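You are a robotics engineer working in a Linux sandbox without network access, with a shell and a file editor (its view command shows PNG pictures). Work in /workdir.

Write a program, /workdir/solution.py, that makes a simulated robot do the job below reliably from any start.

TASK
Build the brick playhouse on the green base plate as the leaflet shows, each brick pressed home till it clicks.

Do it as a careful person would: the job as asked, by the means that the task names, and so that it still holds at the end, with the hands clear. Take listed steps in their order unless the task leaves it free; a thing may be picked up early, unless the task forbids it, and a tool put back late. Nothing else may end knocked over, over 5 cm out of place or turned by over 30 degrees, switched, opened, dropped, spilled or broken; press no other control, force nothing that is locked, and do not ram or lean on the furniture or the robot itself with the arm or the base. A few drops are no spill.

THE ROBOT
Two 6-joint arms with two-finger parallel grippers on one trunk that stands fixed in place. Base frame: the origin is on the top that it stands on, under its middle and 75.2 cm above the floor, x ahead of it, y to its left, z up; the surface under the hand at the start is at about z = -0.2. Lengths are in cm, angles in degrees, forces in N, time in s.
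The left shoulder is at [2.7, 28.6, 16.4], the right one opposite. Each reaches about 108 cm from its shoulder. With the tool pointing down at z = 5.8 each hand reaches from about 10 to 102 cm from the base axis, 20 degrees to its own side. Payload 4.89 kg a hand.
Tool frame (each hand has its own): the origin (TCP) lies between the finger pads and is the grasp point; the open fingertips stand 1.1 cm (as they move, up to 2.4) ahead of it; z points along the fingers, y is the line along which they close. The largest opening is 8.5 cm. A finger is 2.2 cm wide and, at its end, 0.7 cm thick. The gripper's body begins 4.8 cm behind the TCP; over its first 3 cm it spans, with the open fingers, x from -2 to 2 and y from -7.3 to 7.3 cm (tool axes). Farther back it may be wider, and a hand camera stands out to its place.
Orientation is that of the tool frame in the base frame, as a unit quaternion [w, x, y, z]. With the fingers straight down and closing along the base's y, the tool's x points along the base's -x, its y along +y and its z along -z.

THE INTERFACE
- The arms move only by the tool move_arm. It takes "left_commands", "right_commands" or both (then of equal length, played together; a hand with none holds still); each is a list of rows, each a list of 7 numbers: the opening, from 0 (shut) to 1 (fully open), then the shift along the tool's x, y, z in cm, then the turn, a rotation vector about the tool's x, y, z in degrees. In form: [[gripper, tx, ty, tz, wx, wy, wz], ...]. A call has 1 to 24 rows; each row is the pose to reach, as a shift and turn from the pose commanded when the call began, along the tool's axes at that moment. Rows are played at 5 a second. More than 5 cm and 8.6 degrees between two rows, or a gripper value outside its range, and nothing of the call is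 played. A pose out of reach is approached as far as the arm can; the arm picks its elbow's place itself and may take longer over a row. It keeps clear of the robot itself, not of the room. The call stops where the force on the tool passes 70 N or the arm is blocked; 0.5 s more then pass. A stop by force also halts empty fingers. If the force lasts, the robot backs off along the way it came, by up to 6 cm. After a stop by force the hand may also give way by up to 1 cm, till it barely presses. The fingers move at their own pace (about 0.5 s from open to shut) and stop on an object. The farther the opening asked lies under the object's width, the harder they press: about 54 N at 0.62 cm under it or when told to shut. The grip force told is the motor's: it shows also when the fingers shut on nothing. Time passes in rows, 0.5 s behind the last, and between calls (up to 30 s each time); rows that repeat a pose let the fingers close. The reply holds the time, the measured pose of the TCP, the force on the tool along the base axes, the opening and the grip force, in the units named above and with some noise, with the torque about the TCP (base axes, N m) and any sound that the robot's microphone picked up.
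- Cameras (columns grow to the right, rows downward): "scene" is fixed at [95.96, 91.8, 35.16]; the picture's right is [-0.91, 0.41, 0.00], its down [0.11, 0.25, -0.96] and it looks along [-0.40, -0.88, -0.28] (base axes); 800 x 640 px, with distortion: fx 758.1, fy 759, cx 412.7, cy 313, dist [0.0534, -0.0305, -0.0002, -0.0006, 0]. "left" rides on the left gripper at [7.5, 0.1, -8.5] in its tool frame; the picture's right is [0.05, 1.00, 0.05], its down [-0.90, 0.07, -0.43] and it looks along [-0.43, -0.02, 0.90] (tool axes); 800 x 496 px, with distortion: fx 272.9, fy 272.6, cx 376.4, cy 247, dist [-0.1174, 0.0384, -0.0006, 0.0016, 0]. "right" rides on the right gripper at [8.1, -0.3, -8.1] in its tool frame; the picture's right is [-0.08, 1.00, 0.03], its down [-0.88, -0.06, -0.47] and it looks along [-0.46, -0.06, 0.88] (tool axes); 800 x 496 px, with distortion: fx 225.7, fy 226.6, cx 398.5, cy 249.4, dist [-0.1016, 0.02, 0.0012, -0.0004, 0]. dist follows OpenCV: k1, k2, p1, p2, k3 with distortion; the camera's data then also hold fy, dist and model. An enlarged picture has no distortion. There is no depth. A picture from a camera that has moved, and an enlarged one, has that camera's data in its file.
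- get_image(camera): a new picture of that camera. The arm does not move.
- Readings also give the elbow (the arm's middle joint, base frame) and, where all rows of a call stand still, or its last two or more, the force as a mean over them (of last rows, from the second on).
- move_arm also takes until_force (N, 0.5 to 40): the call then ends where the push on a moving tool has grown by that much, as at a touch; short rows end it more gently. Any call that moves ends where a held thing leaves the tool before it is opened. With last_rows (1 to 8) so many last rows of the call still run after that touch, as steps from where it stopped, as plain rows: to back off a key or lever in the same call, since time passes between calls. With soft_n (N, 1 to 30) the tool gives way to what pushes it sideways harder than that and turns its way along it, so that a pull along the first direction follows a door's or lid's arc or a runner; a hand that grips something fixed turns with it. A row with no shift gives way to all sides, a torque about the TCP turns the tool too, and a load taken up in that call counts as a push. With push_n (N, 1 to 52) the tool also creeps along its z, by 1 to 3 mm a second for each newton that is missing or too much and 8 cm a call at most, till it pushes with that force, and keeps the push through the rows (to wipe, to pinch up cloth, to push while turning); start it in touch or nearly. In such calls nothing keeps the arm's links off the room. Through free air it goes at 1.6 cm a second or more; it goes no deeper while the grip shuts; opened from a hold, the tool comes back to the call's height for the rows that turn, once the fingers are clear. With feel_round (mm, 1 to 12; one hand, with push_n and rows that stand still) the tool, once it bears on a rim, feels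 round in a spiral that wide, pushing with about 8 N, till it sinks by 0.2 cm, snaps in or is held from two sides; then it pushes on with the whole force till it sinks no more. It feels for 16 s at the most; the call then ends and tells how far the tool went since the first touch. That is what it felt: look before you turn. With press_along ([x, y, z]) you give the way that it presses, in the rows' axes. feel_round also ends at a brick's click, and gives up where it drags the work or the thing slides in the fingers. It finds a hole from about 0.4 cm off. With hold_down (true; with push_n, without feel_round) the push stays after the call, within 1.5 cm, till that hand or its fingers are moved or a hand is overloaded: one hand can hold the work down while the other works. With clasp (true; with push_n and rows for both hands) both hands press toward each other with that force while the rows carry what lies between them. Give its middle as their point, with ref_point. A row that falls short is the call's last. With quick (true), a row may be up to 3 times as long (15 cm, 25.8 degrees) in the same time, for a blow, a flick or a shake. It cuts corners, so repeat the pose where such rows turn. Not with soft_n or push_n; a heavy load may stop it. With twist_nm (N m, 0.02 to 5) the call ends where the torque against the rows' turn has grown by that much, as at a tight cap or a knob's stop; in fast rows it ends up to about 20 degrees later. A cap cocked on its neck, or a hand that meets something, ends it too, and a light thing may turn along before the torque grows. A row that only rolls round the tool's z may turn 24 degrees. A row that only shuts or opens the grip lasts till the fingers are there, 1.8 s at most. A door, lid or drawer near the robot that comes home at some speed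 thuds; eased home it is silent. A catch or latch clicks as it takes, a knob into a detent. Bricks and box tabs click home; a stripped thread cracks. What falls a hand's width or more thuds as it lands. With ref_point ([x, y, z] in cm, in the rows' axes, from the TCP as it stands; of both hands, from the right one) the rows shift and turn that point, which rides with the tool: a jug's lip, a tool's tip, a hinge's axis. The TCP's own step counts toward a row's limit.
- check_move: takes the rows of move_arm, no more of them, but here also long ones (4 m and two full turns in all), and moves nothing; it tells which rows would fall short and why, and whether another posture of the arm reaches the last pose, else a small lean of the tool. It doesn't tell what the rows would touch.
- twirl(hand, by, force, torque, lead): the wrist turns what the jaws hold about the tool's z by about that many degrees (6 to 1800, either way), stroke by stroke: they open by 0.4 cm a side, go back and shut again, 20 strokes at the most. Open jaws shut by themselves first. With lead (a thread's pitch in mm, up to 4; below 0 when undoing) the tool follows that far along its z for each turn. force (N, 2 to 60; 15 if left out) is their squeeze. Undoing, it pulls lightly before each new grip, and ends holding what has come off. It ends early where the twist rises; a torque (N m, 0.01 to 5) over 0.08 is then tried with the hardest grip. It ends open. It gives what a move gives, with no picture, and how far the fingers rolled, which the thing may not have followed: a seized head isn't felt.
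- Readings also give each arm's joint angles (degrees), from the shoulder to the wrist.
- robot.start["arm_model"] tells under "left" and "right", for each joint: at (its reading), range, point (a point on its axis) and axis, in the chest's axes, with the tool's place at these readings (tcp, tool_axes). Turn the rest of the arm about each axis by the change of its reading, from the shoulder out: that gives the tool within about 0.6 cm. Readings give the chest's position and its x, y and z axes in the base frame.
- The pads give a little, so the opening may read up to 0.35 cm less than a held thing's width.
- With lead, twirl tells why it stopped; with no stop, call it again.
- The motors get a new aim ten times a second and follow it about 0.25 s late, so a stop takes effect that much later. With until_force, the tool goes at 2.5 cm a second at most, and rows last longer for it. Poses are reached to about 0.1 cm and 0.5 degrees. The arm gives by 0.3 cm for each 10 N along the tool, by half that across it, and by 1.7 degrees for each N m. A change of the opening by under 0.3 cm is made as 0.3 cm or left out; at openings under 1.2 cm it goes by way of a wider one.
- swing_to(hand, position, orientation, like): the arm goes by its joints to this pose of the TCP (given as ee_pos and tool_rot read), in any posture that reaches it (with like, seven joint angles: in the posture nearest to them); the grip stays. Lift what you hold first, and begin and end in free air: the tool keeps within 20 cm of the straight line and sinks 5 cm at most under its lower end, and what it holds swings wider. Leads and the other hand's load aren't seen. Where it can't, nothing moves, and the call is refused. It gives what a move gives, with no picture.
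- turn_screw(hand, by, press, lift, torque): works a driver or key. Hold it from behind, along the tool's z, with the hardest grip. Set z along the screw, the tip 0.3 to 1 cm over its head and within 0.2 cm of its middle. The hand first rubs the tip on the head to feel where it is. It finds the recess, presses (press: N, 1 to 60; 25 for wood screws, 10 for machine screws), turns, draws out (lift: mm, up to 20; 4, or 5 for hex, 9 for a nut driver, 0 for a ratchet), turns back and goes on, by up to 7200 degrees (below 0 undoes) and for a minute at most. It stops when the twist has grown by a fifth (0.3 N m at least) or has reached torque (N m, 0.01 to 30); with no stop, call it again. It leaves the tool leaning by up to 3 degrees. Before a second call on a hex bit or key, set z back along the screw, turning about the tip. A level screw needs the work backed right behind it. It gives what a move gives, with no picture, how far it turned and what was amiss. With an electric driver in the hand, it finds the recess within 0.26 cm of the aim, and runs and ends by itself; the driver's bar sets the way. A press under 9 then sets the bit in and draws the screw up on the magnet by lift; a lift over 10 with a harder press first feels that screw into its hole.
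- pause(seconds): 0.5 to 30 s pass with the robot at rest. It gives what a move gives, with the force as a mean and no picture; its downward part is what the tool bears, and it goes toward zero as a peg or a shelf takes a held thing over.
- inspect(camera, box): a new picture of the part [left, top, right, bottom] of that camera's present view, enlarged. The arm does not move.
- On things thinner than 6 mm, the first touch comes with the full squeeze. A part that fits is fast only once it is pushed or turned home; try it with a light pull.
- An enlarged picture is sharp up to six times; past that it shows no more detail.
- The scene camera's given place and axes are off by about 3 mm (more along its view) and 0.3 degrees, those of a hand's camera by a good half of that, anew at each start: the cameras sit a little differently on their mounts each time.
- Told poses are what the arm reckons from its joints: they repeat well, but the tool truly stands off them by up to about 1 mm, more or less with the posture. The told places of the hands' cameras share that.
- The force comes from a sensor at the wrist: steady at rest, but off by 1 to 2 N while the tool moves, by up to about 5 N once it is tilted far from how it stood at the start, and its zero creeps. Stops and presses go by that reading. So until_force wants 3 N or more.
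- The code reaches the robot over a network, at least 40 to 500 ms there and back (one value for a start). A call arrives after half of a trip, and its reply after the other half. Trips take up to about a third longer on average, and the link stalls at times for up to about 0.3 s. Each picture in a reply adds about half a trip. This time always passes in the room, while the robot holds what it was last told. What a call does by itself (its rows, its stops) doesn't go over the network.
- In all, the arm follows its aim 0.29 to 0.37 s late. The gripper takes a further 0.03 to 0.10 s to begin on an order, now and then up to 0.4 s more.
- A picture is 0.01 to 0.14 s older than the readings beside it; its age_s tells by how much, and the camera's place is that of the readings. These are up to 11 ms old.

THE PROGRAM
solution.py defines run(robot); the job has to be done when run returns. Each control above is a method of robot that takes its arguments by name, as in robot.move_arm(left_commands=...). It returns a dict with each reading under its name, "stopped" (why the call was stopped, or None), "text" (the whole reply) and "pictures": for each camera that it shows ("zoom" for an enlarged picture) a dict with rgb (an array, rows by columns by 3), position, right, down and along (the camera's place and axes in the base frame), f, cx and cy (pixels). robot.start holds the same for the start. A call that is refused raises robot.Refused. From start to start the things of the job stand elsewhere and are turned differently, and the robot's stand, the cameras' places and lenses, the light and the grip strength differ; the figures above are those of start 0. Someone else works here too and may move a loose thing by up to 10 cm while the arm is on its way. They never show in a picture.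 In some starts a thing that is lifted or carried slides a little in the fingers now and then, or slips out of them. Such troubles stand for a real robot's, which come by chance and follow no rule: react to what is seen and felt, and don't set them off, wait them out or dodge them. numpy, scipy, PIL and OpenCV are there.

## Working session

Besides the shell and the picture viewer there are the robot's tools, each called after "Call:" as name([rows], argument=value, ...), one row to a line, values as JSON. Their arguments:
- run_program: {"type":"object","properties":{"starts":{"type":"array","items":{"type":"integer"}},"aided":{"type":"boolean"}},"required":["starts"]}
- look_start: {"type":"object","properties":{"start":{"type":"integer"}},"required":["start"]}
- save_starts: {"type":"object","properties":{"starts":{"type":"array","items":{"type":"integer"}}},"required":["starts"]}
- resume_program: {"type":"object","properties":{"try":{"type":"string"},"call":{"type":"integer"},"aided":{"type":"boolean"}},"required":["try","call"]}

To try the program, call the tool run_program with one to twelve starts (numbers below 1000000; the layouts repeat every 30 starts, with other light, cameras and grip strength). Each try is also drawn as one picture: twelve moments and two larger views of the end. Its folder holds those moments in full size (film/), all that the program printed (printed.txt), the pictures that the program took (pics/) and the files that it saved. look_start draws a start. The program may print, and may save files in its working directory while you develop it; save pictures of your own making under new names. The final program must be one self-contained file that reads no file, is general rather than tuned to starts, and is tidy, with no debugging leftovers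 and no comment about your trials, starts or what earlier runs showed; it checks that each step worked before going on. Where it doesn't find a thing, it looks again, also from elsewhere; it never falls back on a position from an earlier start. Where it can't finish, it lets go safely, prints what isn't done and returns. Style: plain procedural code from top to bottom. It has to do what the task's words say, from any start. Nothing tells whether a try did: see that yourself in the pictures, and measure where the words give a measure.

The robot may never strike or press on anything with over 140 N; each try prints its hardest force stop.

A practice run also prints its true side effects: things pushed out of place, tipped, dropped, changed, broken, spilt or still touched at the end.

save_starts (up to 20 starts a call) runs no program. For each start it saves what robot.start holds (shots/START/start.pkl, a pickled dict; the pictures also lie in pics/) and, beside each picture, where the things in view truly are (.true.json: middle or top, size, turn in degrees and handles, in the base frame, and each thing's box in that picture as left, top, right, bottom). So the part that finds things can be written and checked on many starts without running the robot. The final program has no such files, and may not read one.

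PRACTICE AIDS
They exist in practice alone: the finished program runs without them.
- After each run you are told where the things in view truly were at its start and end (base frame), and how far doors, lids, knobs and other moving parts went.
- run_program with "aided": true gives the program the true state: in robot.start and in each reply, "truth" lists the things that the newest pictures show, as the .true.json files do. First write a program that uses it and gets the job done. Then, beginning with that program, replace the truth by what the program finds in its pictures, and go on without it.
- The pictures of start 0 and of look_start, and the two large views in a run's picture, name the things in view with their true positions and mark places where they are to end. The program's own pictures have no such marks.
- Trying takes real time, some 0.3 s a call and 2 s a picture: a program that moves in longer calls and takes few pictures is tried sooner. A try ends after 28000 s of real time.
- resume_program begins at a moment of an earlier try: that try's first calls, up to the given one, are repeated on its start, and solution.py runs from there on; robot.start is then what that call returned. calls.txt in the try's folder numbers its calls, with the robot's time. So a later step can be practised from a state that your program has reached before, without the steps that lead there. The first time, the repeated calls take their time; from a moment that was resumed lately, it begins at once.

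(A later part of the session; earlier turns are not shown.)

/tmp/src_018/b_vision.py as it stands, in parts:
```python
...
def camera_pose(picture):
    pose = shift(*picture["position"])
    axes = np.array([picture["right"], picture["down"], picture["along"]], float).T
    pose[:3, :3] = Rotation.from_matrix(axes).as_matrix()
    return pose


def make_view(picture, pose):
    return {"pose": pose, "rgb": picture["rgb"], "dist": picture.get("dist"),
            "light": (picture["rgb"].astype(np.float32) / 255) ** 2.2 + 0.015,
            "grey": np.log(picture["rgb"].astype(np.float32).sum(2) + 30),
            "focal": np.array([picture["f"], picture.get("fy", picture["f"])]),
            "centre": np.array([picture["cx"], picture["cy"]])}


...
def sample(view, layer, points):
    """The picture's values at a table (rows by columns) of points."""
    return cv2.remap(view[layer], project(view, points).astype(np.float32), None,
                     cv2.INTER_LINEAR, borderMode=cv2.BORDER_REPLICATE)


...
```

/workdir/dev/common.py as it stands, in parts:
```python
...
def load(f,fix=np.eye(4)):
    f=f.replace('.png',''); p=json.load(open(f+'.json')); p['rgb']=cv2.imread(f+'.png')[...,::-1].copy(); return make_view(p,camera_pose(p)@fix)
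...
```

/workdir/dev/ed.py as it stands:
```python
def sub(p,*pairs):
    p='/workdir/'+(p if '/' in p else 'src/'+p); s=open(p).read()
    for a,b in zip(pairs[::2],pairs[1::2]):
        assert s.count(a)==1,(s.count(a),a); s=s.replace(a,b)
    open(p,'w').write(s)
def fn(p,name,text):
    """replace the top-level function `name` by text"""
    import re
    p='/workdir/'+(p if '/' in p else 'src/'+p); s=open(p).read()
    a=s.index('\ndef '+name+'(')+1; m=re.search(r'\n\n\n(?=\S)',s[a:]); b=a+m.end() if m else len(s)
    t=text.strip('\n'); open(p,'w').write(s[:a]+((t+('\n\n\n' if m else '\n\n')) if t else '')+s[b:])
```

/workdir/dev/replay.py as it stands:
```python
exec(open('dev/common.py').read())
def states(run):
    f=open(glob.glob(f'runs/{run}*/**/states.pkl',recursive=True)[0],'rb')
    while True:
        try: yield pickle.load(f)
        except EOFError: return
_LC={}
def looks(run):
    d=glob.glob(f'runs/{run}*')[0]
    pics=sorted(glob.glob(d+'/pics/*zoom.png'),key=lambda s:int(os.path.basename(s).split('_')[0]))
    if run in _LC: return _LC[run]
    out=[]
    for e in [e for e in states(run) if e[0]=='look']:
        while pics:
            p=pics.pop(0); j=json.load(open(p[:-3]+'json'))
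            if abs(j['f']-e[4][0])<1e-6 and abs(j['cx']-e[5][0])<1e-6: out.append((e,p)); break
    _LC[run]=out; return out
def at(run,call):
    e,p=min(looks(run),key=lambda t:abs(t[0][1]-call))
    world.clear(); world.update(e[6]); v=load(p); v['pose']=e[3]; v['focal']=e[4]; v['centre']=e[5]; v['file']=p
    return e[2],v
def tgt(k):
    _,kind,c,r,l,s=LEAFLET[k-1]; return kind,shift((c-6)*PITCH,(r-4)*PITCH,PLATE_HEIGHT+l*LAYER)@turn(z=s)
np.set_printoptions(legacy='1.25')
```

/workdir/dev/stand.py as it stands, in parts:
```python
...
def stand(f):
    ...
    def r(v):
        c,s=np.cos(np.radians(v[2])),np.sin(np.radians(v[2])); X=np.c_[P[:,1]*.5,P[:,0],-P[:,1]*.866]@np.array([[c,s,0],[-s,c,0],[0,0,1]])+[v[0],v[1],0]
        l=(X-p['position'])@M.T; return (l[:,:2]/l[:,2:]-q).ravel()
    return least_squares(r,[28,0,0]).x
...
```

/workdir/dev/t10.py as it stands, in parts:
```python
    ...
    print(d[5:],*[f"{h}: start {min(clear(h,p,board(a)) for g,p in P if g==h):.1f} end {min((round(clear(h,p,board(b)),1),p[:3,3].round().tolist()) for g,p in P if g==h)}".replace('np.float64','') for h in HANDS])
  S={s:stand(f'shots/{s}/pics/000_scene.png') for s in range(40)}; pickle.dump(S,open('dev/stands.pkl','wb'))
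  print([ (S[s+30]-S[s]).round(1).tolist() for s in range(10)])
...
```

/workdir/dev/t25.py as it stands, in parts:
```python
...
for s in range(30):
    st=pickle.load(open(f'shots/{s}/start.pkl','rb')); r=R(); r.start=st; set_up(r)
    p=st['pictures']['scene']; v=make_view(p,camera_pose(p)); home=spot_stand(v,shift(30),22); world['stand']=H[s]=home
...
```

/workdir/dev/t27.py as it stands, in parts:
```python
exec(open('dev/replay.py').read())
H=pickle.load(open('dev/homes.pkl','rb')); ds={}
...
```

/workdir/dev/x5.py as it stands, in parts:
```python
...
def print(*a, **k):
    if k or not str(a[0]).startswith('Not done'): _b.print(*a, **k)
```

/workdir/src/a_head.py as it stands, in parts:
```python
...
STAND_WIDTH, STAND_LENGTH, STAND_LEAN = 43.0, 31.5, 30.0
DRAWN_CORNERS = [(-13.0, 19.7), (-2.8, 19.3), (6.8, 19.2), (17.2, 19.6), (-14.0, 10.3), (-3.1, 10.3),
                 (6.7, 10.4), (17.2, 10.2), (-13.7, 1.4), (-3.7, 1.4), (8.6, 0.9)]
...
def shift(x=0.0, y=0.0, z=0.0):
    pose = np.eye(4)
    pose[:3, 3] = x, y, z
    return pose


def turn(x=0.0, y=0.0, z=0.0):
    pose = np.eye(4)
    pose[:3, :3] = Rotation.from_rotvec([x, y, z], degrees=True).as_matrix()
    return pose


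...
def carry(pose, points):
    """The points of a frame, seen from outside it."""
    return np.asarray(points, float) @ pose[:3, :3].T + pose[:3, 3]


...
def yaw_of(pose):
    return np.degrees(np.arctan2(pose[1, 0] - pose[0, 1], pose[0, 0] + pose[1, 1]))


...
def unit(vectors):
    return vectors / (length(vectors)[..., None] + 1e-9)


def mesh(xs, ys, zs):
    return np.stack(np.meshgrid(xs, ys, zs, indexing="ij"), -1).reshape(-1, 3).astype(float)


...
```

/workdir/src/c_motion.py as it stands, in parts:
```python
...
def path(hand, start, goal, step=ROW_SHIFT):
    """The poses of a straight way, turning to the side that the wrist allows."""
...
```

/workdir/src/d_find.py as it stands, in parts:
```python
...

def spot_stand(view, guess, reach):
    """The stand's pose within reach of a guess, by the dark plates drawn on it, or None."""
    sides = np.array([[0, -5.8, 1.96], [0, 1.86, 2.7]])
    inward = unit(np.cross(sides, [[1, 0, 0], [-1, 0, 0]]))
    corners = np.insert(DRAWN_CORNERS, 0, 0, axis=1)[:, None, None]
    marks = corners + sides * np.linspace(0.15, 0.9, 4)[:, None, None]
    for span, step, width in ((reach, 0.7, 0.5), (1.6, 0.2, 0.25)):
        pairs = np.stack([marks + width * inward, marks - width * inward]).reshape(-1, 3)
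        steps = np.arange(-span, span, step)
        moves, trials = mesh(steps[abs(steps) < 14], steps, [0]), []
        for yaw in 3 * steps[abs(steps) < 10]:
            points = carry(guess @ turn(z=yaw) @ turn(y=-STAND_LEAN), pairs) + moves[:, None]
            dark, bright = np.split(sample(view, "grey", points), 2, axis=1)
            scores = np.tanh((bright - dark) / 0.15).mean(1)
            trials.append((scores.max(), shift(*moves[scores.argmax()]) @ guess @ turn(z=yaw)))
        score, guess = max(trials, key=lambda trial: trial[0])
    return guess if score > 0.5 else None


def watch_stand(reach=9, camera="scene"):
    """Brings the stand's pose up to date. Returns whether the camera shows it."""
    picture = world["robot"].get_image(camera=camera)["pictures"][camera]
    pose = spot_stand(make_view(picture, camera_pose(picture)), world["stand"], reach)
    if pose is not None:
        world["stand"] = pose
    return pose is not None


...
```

```bash
cd /workdir && cat > dev/t28.py <<'E'
exec(open('dev/replay.py').read())
import stand as SF
src=open('src/d_find.py').read(); a=src.index('def spot_stand'); b=src.index('def watch_stand')
import re
exec(re.sub(r'return guess if score > [\d.]+ else None','return guess,score',src[a:b]))
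C=pickle.load(open('dev/sift.pkl','rb')) if os.path.exists('dev/sift.pkl') else {}
L=[int(x) for x in sys.argv[1:]] or [49]+list(range(1000,1039)); t0=time.time()
for s in L:
    p=pickle.load(open(f'shots/{s}/start.pkl','rb'))['pictures']['scene']; v=make_view(p,camera_pose(p)); g,sc=spot_stand(v,shift(30),22)
    if s not in C:
        try: C[s]=SF.stand(f'shots/{s}/pics/000_scene.png')
        except Exception: C[s]=np.zeros(3)
    print(s,'%.2f'%sc,'cam',np.round(p['position']).astype(int),'ref',C[s].round().astype(int),'d',(np.r_[g[:2,3],yaw_of(g)]-C[s]).round().astype(int),end=' ;' if s%2 else '\n')
pickle.dump(C,open('dev/sift.pkl','wb')); print((time.time()-t0)/len(L))
E
python3 dev/t28.py | sed -E 's/ +/ /g'
```

```text
49 0.50 cam [120 79 48] ref [35 10 -8] d [0 1 1] ;1000 0.76 cam [145 -91 62] ref [30 -6 5] d [ 0 0 -1]
1001 0.71 cam [128 -63 48] ref [29 1 3] d [0 0 0] ;1002 0.64 cam [86 93 42] ref [27 5 -1] d [ 0 0 -1]
1003 0.79 cam [126 -67 38] ref [28 2 4] d [ 0 0 -2] ;1004 0.91 cam [133 59 36] ref [25 2 -2] d [ 1 0 -2]
1005 0.76 cam [109 78 51] ref [26 0 7] d [0 1 0] ;1006 0.44 cam [107 -84 40] ref [ 32 0 -10] d [ 1 -1 -2]
1007 0.60 cam [101 -84 58] ref [31 -8 3] d [ 0 0 -1] ;1008 0.80 cam [ 92 -79 45] ref [28 6 1] d [0 0 0]
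1009 0.62 cam [132 73 35] ref [33 10 -7] d [ 1 1 -2] ;1010 0.87 cam [97 86 42] ref [ 28 2 -11] d [ 0 0 -1]
1011 0.80 cam [102 -82 39] ref [ 31 -3 -10] d [0 0 0] ;1012 0.56 cam [98 90 50] ref [ 33 9 -13] d [ 0 0 -2]
1013 0.64 cam [126 117 63] ref [31 6 -6] d [ 0 0 -1] ;1014 0.81 cam [115 125 61] ref [30 -8 1] d [0 0 0]
1015 0.65 cam [132 63 56] ref [30 13 -7] d [0 1 1] ;1016 0.87 cam [ 97 -87 32] ref [26 4 -7] d [0 0 0]
1017 0.85 cam [109 90 53] ref [29 3 -3] d [ 0 0 -1] ;1018 0.70 cam [ 86 -88 32] ref [29 0 -3] d [ 0 0 -1]
1019 0.83 cam [ 99 -92 40] ref [28 -1 -6] d [0 0 0] ;1020 0.73 cam [138 101 60] ref [31 3 3] d [0 1 0]
1021 0.73 cam [131 -59 42] ref [31 10 12] d [ 0 0 -1] ;1022 0.60 cam [ 96 128 42] ref [30 2 9] d [ 0 0 -2]
1023 0.53 cam [125 -70 35] ref [31 -2 11] d [ 0 0 -2] ;1024 0.67 cam [75 86 47] ref [29 -4 9] d [ 0 0 -1]
1025 0.91 cam [85 87 45] ref [24 -1 -5] d [0 1 0] ;1026 0.86 cam [ 77 -90 53] ref [29 5 -6] d [0 0 0]
1027 0.91 cam [128 83 38] ref [30 5 -6] d [ 1 0 -2] ;1028 0.81 cam [ 76 -79 53] ref [28 6 1] d [0 0 0]
1029 0.78 cam [108 67 53] ref [29 -8 3] d [0 0 0] ;1030 0.81 cam [125 107 63] ref [31 -8 3] d [ 0 0 -2]
1031 0.84 cam [112 85 50] ref [29 1 1] d [ 0 0 -1] ;1032 0.85 cam [107 -79 48] ref [26 6 0] d [0 0 0]
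1033 0.86 cam [99 95 38] ref [28 0 3] d [ 0 1 -1] ;1034 0.77 cam [87 87 41] ref [27 3 -4] d [0 1 0]
1035 0.72 cam [124 -66 58] ref [28 0 8] d [0 1 0] ;1036 0.45 cam [100 -89 35] ref [ 31 1 -10] d [ 1 -2 -2]
1037 0.63 cam [94 91 36] ref [30 -4 0] d [ 0 0 -2] ;1038 0.51 cam [91 94 38] ref [31 8 -1] d [ 0 1 -1]
1.8682553470134735
```

```bash
cd /workdir && python3 - <<'E'
exec(open('dev/ed.py').read())
fn('d_find.py','spot_stand','''
def spot_stand(view, guess, reach):
    """The stand's pose within reach of a guess, by the dark plates drawn on it, or None."""
    sides = np.array([[0, -5.8, 1.96], [0, 1.86, 2.7]])
    inward = unit(np.cross(sides, [[1, 0, 0], [-1, 0, 0]]))
    corners = np.insert(DRAWN_CORNERS, 0, 0, axis=1)[:, None, None]
    marks, sizes = corners + sides * np.linspace(0.15, 0.9, 4)[:, None, None], np.linspace(0.9, 1.08, 10)
    for span, step, width, scales in ((reach, 0.7, 0.5, [0.99]), (2.8, 0.4, 0.35, sizes), (0.6, 0.2, 0.3, sizes)):
        pairs = np.stack([marks + width * inward, marks - width * inward]).reshape(-1, 3)
        steps = np.arange(-span, span + step / 2, step)
        moves, trials = mesh(steps[abs(steps) < 14], steps, [0]), []
        for yaw, scale in itertools.product(3 * steps[abs(steps) < 10], scales):
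            points = carry(guess @ turn(z=yaw) @ turn(y=-STAND_LEAN), scale * pairs) + moves[:, None]
            dark, bright = np.split(sample(view, "grey", points), 2, axis=1)
            scores = np.tanh((bright - dark) / 0.15).mean(1)
            trials.append((scores.max(), shift(*moves[scores.argmax()]) @ guess @ turn(z=yaw)))
        score, guess = max(trials, key=lambda trial: trial[0])
    return guess if score > 0.5 else None
''')
s=open('dev/t28.py').read()
s=s.replace("'return guess,score',src[a:b]))","'return guess,score,sizes[np.argmax([t[0] for t in trials])%len(sizes)]',src[a:b]))").replace("g,sc=","g,sc,k=").replace("'cam',np.round(p['position']).astype(int),'ref',C[s].round().astype(int),","'k%.2f'%k,").replace("if s%2 else","if s%4 else")
s+='''
for f in sorted(glob.glob('runs/022_start31/pics/*scene.png'),key=lambda s:int(os.path.basename(s).split('_')[0]))[-2:]: print('toppled',spot_stand(load(f),shift(30),22)[1])
for s in (1001,1004,1017): print('elsewhere',spot_stand(load(f'shots/{s}/pics/000_scene.png'),shift(30,45),22)[1],spot_stand(load(f'shots/{s}/pics/000_scene.png'),shift(*C[s][:2])@turn(z=C[s][2])@shift(y=15),9)[1])
print(spot_stand(load('runs/027_start49/pics/006_left.png'),shift(30),22)[1:])
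'''
open('dev/t28.py','w').write(s)
E
python3 dev/t28.py | sed -E 's/ +/ /g'
```

```text
49 0.90 k0.94 d [-2 0 3] ;1000 0.75 k1.00 d [0 0 2]
1001 0.83 k0.98 d [ 0 0 -1] ;1002 0.87 k0.98 d [ 0 0 -1] ;1003 0.91 k0.98 d [ 0 0 -2] ;1004 0.92 k1.00 d [ 1 0 -2]
1005 0.86 k0.98 d [ 0 0 -1] ;1006 0.81 k0.96 d [-1 0 -2] ;1007 0.81 k0.98 d [-1 0 -1] ;1008 0.90 k0.98 d [ 0 0 -1]
1009 0.89 k0.96 d [-1 0 1] ;1010 0.90 k1.00 d [ 0 0 -1] ;1011 0.91 k0.98 d [ 0 0 -2] ;1012 0.92 k0.96 d [-1 0 0]
1013 0.91 k0.96 d [-1 -1 1] ;1014 0.92 k0.98 d [0 0 0] ;1015 0.86 k0.96 d [0 0 1] ;1016 0.89 k1.00 d [1 0 0]
1017 0.91 k0.98 d [0 0 0] ;1018 0.89 k0.98 d [ 0 0 -1] ;1019 0.90 k0.98 d [ 0 0 -2] ;1020 0.87 k0.98 d [-1 0 -1]
1021 0.90 k0.98 d [-1 0 -2] ;1022 0.91 k0.96 d [-1 -1 1] ;1023 0.92 k0.96 d [-1 0 -3] ;1024 0.84 k0.98 d [0 0 0]
1025 0.91 k1.00 d [0 0 0] ;1026 0.90 k1.00 d [0 0 0] ;1027 0.92 k1.00 d [ 1 0 -2] ;1028 0.92 k0.98 d [ 0 0 -1]
1029 0.91 k0.98 d [-1 0 0] ;1030 0.84 k0.98 d [ 0 0 -1] ;1031 0.92 k0.98 d [0 0 0] ;1032 0.86 k0.98 d [0 0 0]
1033 0.91 k0.98 d [0 0 0] ;1034 0.86 k0.98 d [0 0 1] ;1035 0.83 k0.98 d [ 0 0 -1] ;1036 0.81 k0.96 d [-1 0 -3]
1037 0.92 k0.96 d [-1 0 1] ;1038 0.88 k0.94 d [-1 -1 3] ;1.295611947774887
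toppled 0.3599397
toppled 0.3690851
elsewhere 0.4373957 0.5861994
elsewhere 0.5456057 0.6414931
elsewhere 0.47002116 0.63729984
(0.83107144, 0.9600000000000001)
```

```bash
cd /workdir && wc -l src/*.py && cat src/d_find.py
```

```text
  229 src/a_head.py
  273 src/b_vision.py
  241 src/c_motion.py
  379 src/d_find.py
  108 src/e_task.py
  330 src/f_set.py
  105 src/g_turn.py
   89 src/h_job.py
 1754 total

# ---------------------------------------------------------------- the leaflet's stand

def spot_stand(view, guess, reach):
    """The stand's pose within reach of a guess, by the dark plates drawn on it, or None."""
    sides = np.array([[0, -5.8, 1.96], [0, 1.86, 2.7]])
    inward = unit(np.cross(sides, [[1, 0, 0], [-1, 0, 0]]))
    corners = np.insert(DRAWN_CORNERS, 0, 0, axis=1)[:, None, None]
    marks, sizes = corners + sides * np.linspace(0.15, 0.9, 4)[:, None, None], np.linspace(0.9, 1.08, 10)
    for span, step, width, scales in ((reach, 0.7, 0.5, [0.99]), (2.8, 0.4, 0.35, sizes), (0.6, 0.2, 0.3, sizes)):
        pairs = np.stack([marks + width * inward, marks - width * inward]).reshape(-1, 3)
        steps = np.arange(-span, span + step / 2, step)
        moves, trials = mesh(steps[abs(steps) < 14], steps, [0]), []
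        for yaw, scale in itertools.product(3 * steps[abs(steps) < 10], scales):
            points = carry(guess @ turn(z=yaw) @ turn(y=-STAND_LEAN), scale * pairs) + moves[:, None]
            dark, bright = np.split(sample(view, "grey", points), 2, axis=1)
            scores = np.tanh((bright - dark) / 0.15).mean(1)
            trials.append((scores.max(), shift(*moves[scores.argmax()]) @ guess @ turn(z=yaw)))
        score, guess = max(trials, key=lambda trial: trial[0])
    return guess if score > 0.5 else None


def watch_stand(reach=9, camera="scene"):
    """Brings the stand's pose up to date. Returns whether the camera shows it."""
    picture = world["robot"].get_image(camera=camera)["pictures"][camera]
    pose = spot_stand(make_view(picture, camera_pose(picture)), world["stand"], reach)
    if pose is not None:
        world["stand"] = pose
    return pose is not None


def search_stand():
    """Looks for the stand, if need be with the arms out of the way, and then with a hand's camera."""
    if watch_stand(22):
        return True
    rest()
    if watch_stand(22):
        return True
    move("left", (shift(52, 5, HIGH) @ turn(z=140) @ turn(y=-20), ROW_SHIFT))
    return watch_stand(22, "left")


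def push_stand(spot, outward, distance):
    """Pushes the stand with the shut fingertips, at a spot of it or else higher or lower on its face."""
    hand = hand_for(carry(world["stand"], spot))
    for z, yaw, lean in mesh([0, 3, -3.5, -7, 6], [90, -90], [25, 38, 50]):
        near, far = (world["stand"] @ shift(*spot + outward * way + carry(turn(y=-STAND_LEAN), [0, 0, z]))
                     @ turn(y=lean) @ turn(z=yaw) for way in (6, 0.6 - distance))
        room = min(room_for(tips, 0, standing_things()) for tips in [near] + path(hand, near, far, 1))
        back, start, end = (hand_pose(tips, 0) for tips in (near @ shift(z=4), near, far))
        if reachable(hand, start, 0) and room > 0.7 and near[2, 3] > 2:
            rows = commands_for({hand: [raised(back, HIGH + 3), back, start, end]})
            if "fall short" not in world["robot"].check_move(**rows)["text"]:
                world[hand]["gap"] = 0.0
                if move(hand, (raised(back, HIGH + 3), ROW_SHIFT), (back, 3), (start, 2)):
                    move(hand, (end, 0.7), until_force=18)
                    move(hand, (start, 2), (back, 3))
                return


def slide_stand(place):
    """Slides the stand to a place. Returns whether it had to be pushed and got there."""
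    spots = np.r_[mesh([-2.6], [-16, 16], [4.5]), mesh([-8.6], [-STAND_WIDTH / 2, STAND_WIDTH / 2], [8.5])]
    outward = np.array([[1, 0, 0], [1, 0, 0], [0, -1, 0], [0, 1, 0]])
    for attempt in range(5):
        rest()
        if not search_stand():
            break
        strayed = ((carry(inverse(place) @ world["stand"], spots) - spots) * outward).sum(1)
        if strayed.max() < 3:
            return attempt > 0
        push_stand(spots[strayed.argmax()], outward[strayed.argmax()], strayed.max() + attempt / 2)
    return False


def make_room():
    """Slides the stand along to between the upper arms, if they would shove it as they reach out."""
    stand, half = world["stand"], STAND_WIDTH / 2 + 2
    spots = [(62, 46), (62, -46)] + [brick["pose"][:2, 3] for brick in world["loose"]]
    visits = [(hand_for(spot), spot) for spot in spots] + [(hand, world["plate"][:2, 3]) for hand in HANDS]
    arms = np.concatenate([upper_arm(hand, shift(*spot, 4)) for hand, spot in visits])
    x, y, _ = np.concatenate([carry(inverse(stand) @ pose, corners_of(kind))
                              for kind, pose in standing_things()]).T
    gaps = {way: min(gap_to_stand(arms - way * stand[:3, 1]), ARM_RADIUS) - abs(way) / 10
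            for way in range(-13, 14) if not ((x < 2) & (abs(y) > half) & (abs(y - way) < half)).any()}
    way = max(gaps, key=gaps.get)
    if gaps[way] > gaps[0] + 3:
        slide_stand(stand @ shift(y=way))


def keep_stand_back():
    """Pushes the stand back from the work if it has been brushed forward. Returns whether it did."""
    home = world["stand's place"]
    return slide_stand(home @ shift(y=(inverse(home) @ world["stand"])[1, 3]))


# ---------------------------------------------------------------- the plate

def hidden_by_hand(points, eye, hand):
    """Whether the fingers or their links lie between each point and the hand's camera."""
    gap = finger_gap(hand)
    frame = inverse(fingertips(hand))
    start, end = carry(frame, points), carry(frame, eye)
    hidden = np.zeros(len(points), bool)
    for x in (-1.3, 1.3):
        part = (x - start[:, 0]) / (end[0] - start[:, 0] + 1e-9)
        _, y, z = (start + (end - start) * part[:, None]).T
        aside = abs(y) - gap / 2
        solid = (z > 0) & (aside > -0.1) & (aside < 1.6 + 2 * np.maximum(z - 3, 0)) | (z > 5.5)
        hidden |= solid & (part > 0) & (part < 1)
    return hidden


def hidden_from(hand, view, points, plate, blockers=()):
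    """Whether the hand, its load, the house or one of the blockers hides each point of the plate's frame."""
    points, eye = carry(plate, points), view["pose"][:3, 3]
    hidden = hidden_by_hand(points, eye, hand)
    blockers, load = list(blockers), world[hand]["load"]
    if load is not None:
        blockers.append((load["kind"], measured(hand) @ load["held"]))
    for kind, pose in [(kind, plate @ pose) for kind, pose in world["built"][1:]] + blockers:
        hidden |= hidden_by(points, eye, kind, pose)
    return hidden


def house_edges(hand, view, plate, blockers=()):
    """The samples of the plate and of the studs built on it that the camera can see."""
    edges = np.concatenate([outline("base plate")]
                           + [rims(carry(pose, studs_of(kind))) for kind, pose in world["built"]])
    return edges[~hidden_from(hand, view, edges[:, 0], plate, blockers)]


def fit_plate(hand, view, guess, blockers=()):
    """The plate's pose near a guess, or None if its studs or its rim aren't there."""
    edges = house_edges(hand, view, guess, blockers)
    steps = np.linspace(-0.3, 0.3, 5)
    guess = max((shift(*step) @ guess for step in mesh(steps, steps, [0])),
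                key=lambda pose: contrast(edges[::3], view, pose))
    pose, on_rims, on_lines = fit(edges, view, guess)
    beyond = stud_grid(14, 10, PLATE_HEIGHT + STUD_HEIGHT)
    beyond = beyond[(abs(beyond[:, :2]) > size_of("base plate")[:2] / 2).any(1)]
    beyond = beyond[in_view(view, carry(pose, beyond), 20) & ~hidden_from(hand, view, beyond, pose, blockers)]
    strays = sum(contrast(rims(stud[None]), view, pose) > 0.75
                 and colour_sort(stud_colours(view, carry(pose, stud[None]))[0]) == "green" for stud in beyond)
    good = on_rims.sum() > 100 and share(on_rims) > 0.5 and share(on_lines) > 0.3 and strays < 3
    return pose if good and tilt_of(pose) < 3 else None


def plate_studs(view):
    """The largest set of green studs in a view, with their numbers."""
    groups = [(studs, numbers) for colour, studs, numbers
              in stud_groups(view, world["table"] + PLATE_HEIGHT + STUD_HEIGHT)
              if colour == "green" and len(studs) >= 12]
    return max(groups, key=lambda group: len(group[0]), default=([], []))


def spot_plate(hand, view):
    """The plate's pose wherever it lies in the view, or None."""
    studs, numbers = plate_studs(view)
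    if not len(studs):
        return None
    corner, guesses = studs_of("base plate").min(0), []
    for quarter in (1, 1j, -1, -1j):
        cells = np.c_[(numbers * quarter).real, (numbers * quarter).imag, 0 * numbers.real]
        cells -= cells.min(0)
        for offset in mesh(np.arange(12 - cells[:, 0].max()), np.arange(8 - cells[:, 1].max()), [0]):
            guesses.append(pose_from_studs(view, studs, corner + PITCH * (cells + offset)))

    def merit(pose):
        moved = 0 if world["plate"] is None else length(carry(pose - world["plate"], [5, 0, 0]))
        return contrast(house_edges(hand, view, pose), view, pose) - 0.01 * min(moved, 1.5)

    return fit_plate(hand, view, max(guesses, key=merit)) if guesses else None


def track_plate(hand, view, blockers=()):
    """Brings the plate's pose up to date. Returns whether the view shows it near where it was."""
    pose = fit_plate(hand, view, world["plate"], blockers)
    if pose is not None:
        world["plate"] = pose
    return pose is not None


def find_plate(spot):
    """Looks down near a spot until the whole plate is in view."""
    hand, yaw = hand_for(spot), 0.0
    for _ in range(4):
        view = look_down(hand, spot, yaw=yaw)
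        pose = spot_plate(hand, view)
        if pose is None:
            studs, _ = plate_studs(view)
            spot, yaw = studs.mean(0) if len(studs) else spot, wrap(2 * yaw + 90) / 2
        elif in_view(view, carry(pose, corners_of("base plate", 0.5))).all():
            world["plate"] = pose
            return True
        else:
            spot, yaw = pose[:3, 3], wrap(2 * yaw_of(pose) + 180) / 2
    return False


def calibrate(hand):
    """Finds how a hand's camera truly sits, from three looks at the bare plate and one touch."""
    world[hand]["camera error"] = np.eye(4)
    cameras, plates = [], []
    for yaw, aside in ((-100, -3), (100, 3), (0, 0)):
        view = look_down(hand, world["plate"][:3, 3] + [0, aside, 0], 19, yaw, (11, 12))
        pose = spot_plate(hand, view)
        if pose is None:
            return False
        world["plate"] = pose
        cameras.append(view["pose"])
        plates.append(inverse(view["pose"]) @ pose)
    stud = shift(*carry(pose, [PITCH / 2, PITCH / 2, PLATE_HEIGHT + STUD_HEIGHT + tip_length(0)]))
    world[hand]["gap"] = 0.0
    move(hand, (shift(z=4) @ stud, 3), (shift(z=1.3) @ stud, 1))
    if move(hand, (shift(z=-0.9) @ stud, 0.11), until_force=4):
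        return False
    table = measured(hand)[2, 3] - tip_length(0) - STUD_HEIGHT - PLATE_HEIGHT
    move(hand, (shift(z=4) @ stud, 2))
    corners = corners_of("base plate")[1::2]

    def misses(values):
        error = shift(*values[:3]) @ turn(*values[3:6])
        plate = shift(*values[6:8], table) @ turn(z=values[8])
        return np.r_[np.ravel([carry(camera @ error @ seen - plate, corners)
                               for camera, seen in zip(cameras, plates)]), 0.1 * values[:6]]

    best = least_squares(misses, np.r_[np.zeros(6), pose[:2, 3], yaw_of(pose)])
    if abs(best.fun).max() > 0.2:
        return False
    world[hand]["camera error"] = shift(*best.x[:3]) @ turn(*best.x[3:6])
    world["plate"], world["table"] = shift(*best.x[6:8], table) @ turn(z=best.x[8]), table
    return True


def search_plate():
    """Looks for the plate where it was, then all along the middle of the table."""
    if world["plate"] is not None and find_plate(world["plate"][:3, 3]):
        return True
    for spot in mesh([52, 40, 64], [1, -18, 18], [0]):
        studs, _ = plate_studs(look_down(hand_for(spot), spot))
        if len(studs) and find_plate(studs.mean(0)):
            return True
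    return False


# ---------------------------------------------------------------- the loose bricks

def same_place(brick, other):
    return length((brick["pose"] - other["pose"])[:3, 3]) < 0.8


def forget(brick):
    world["loose"] = [other for other in world["loose"] if not same_place(other, brick)]


def refit_brick(brick, view):
    steps = np.linspace(-0.3, 0.3, 5)
    return fit_brick(brick["kind"], view, [shift(*step) @ brick["pose"] for step in mesh(steps, steps, [0])], 1)


def is_supported(brick):
    """Whether a brick lies at a height where the table, a board or the house can bear it."""
    kind, pose = brick["kind"], brick["pose"]
    beneath = [top_of(*thing) for thing in standing_things()
               if gaps_to(carry(pose, studs_of(kind) * [1, 1, 0]), *thing).min() < 1]
    return world["table"] - 0.6 < foot_of(kind, pose) < max(beneath + [world["table"] + 1]) + 0.6


def tell_twins_apart():
    """Names the bricks of like shape by comparing each with the most vivid of them so far."""
    for dull, vivid in TWINS:
        twins = [brick for brick in world["loose"] if brick["kind"] in (dull, vivid)]
        world["vivid"][vivid] = max([brick["vivid"] for brick in twins] + [world["vivid"].get(vivid, 125)])
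        for brick in twins:
            brick["kind"] = vivid if brick["vivid"] > 0.46 * world["vivid"][vivid] else dull


def note_bricks(view):
    """Brings the list of loose bricks up to date. Returns the spots of studs that it can't place."""
    seen, unexplained = [], []
    for brick in world["loose"]:
        if in_view(view, carry(brick["pose"], corners_of(brick["kind"]))).all():
            again = refit_brick(brick, view)
            if again["quality"] < 0.35:
                continue
            brick = dict(brick, **again) if again["quality"] > 0.85 else dict(brick, quality=0.7)
        seen.append(brick)
    for group in stud_groups(view, world["table"] + 3.1):
        brick = recognise(view, *group)
        if brick and is_supported(brick):
            before = [other["vivid"] for other in seen if same_place(other, brick)]
            seen.append(dict(brick, vivid=max(before + [vividness(view, brick)])))
        elif group[0] != "green":
            unexplained.append(group[1].mean(0))
    world["loose"] = []
    for brick in sorted(seen, key=lambda b: -b["quality"] - 0.15 * np.log(len(studs_of(b["kind"])))):
        if not any(overlap(brick["kind"], brick["pose"], *thing) for thing in standing_things()):
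            world["loose"].append(brick)
    tell_twins_apart()
    return unexplained


def missing_kinds():
    needed = [entry[1] for entry in LEAFLET[len(world["built"]) - 1:]]
    found = [brick["kind"] for brick in world["loose"]]
    return {kind for kind in needed if found.count(kind) < needed.count(kind)}


def hunt(view, kind, hints=()):
    """The fits of a kind's outline to what is not yet known in a view, on whatever face it may lie."""
    guesses, middle = list(hints), [0, 0, size_of(kind)[2] / 2]
    house = max(top_of(*thing) for thing in world["built"]) if in_view(view, world["plate"][:3, 3]) else 1
    for lie, level in itertools.product(lies_of(kind), [0, *np.arange(0.85, house, LAYER)]):
        poses = outline_guesses(view, kind, shift(z=world["table"] + level - foot_of(kind, lie)) @ lie)
        spots = np.reshape([carry(pose, middle) for pose in poses], (-1, 3))
        unknown = np.all([gaps_to(spots, *thing) > 0.1 for thing in standing_things()], 0)
        guesses += [shift(*spots[k]) @ turn(z=spin) @ shift(*-spots[k]) @ poses[k]
                    for k in np.flatnonzero(unknown)[:15]
                    for spin in range(0, 360, 90 if kind == "roof slope" else 180)]
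    bricks, ends = [], np.tile(stud_ends(kind), (2, 1, 1))
    for guess in guesses:
        if tilt_of(guess) > 135:
            leans = mesh(range(-24, 25, 12), range(-24, 25, 12), [0])
            guess = fit_brick(kind, view, [guess @ turn(*lean) for lean in leans])["pose"]
        shown = ~hidden_by(carry(guess, ends[:, 0]), view["pose"][:3, 3], kind, guess)
        bricks.append(fit_brick(kind, view, [guess], 1, np.r_[edges_of(kind), ends[shown]]))
    return [dict(brick, vivid=vividness(view, brick)) for brick in bricks
            if brick["quality"] > 0.74 and is_whole(view, brick) and is_supported(brick)
            and (kind == "window" or colour_sort(colour_of(view, brick)) == KINDS[kind][0])]


def track_down(view, kind):
    """Notes a brick whose studs don't show, if a second look from another side bears its outline out."""
    first = sorted(hunt(view, kind), key=lambda brick: -brick["quality"])
    for yaw in (-70, 70) if first else ():
        spot = first[0]["pose"][:3, 3]
        if kind in missing_kinds() and can_look_at(spot):
            view = look_down(hand_for(spot), spot + [2, 0, 0], 20, yaw)
            pairs = [(one["quality"] + other["quality"], other)
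                     for other in hunt(view, kind, [brick["pose"] for brick in first])
                     for one in first if same_place(one, other)]
            quality, brick = max(pairs, key=lambda pair: pair[0], default=(0, None))
            if quality > 1.65:
                world["loose"].append(brick)
            note_bricks(view)


def can_look_at(spot):
    return spot[0] > 24 and reachable(hand_for(spot), shift(*spot[:2], HIGH))


def survey(offset=0.0):
    """Looks over both sides of the table and, while bricks are missing, its middle and all doubts."""
    doubts, views = [], []
    for hand in HANDS:
        world[hand]["gap"] = FULL_GAP
    play({hand: path(hand, world[hand]["aim"], raised(world[hand]["aim"], 20)) for hand in HANDS})
    xs = np.array([35, 47, 59, 71]) + offset
    for x, y in [(x, 22 + offset) for x in xs] + [(x, 44 + offset) for x in xs[::-1]]:
        if x == xs[2]:
            make_room()
        play({hand: path(hand, world[hand]["aim"], shift(x + 1, side * y, HIGH))
              for hand, side in HANDS.items()})
        for hand, side in HANDS.items():
            views.append(look(hand, mesh([x - 12, x + 12], [side * y - 18, side * y + 18], [2.5])))
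            doubts += note_bricks(views[-1])
    for spot in doubts:
        explained = any(gaps_to(spot, *thing) < 1.5 for thing in standing_things())
        if missing_kinds() and not explained and can_look_at(spot) and gap_to_stand(spot) > 3:
            note_bricks(look_down(hand_for(spot), spot, 20))
    for x in xs[::-1]:
        if missing_kinds():
            views.append(look_down("left", [min(x, 68), 1]))
            note_bricks(views[-1])
    for view in views:
        for kind in sorted(missing_kinds()):
            track_down(view, kind)
```

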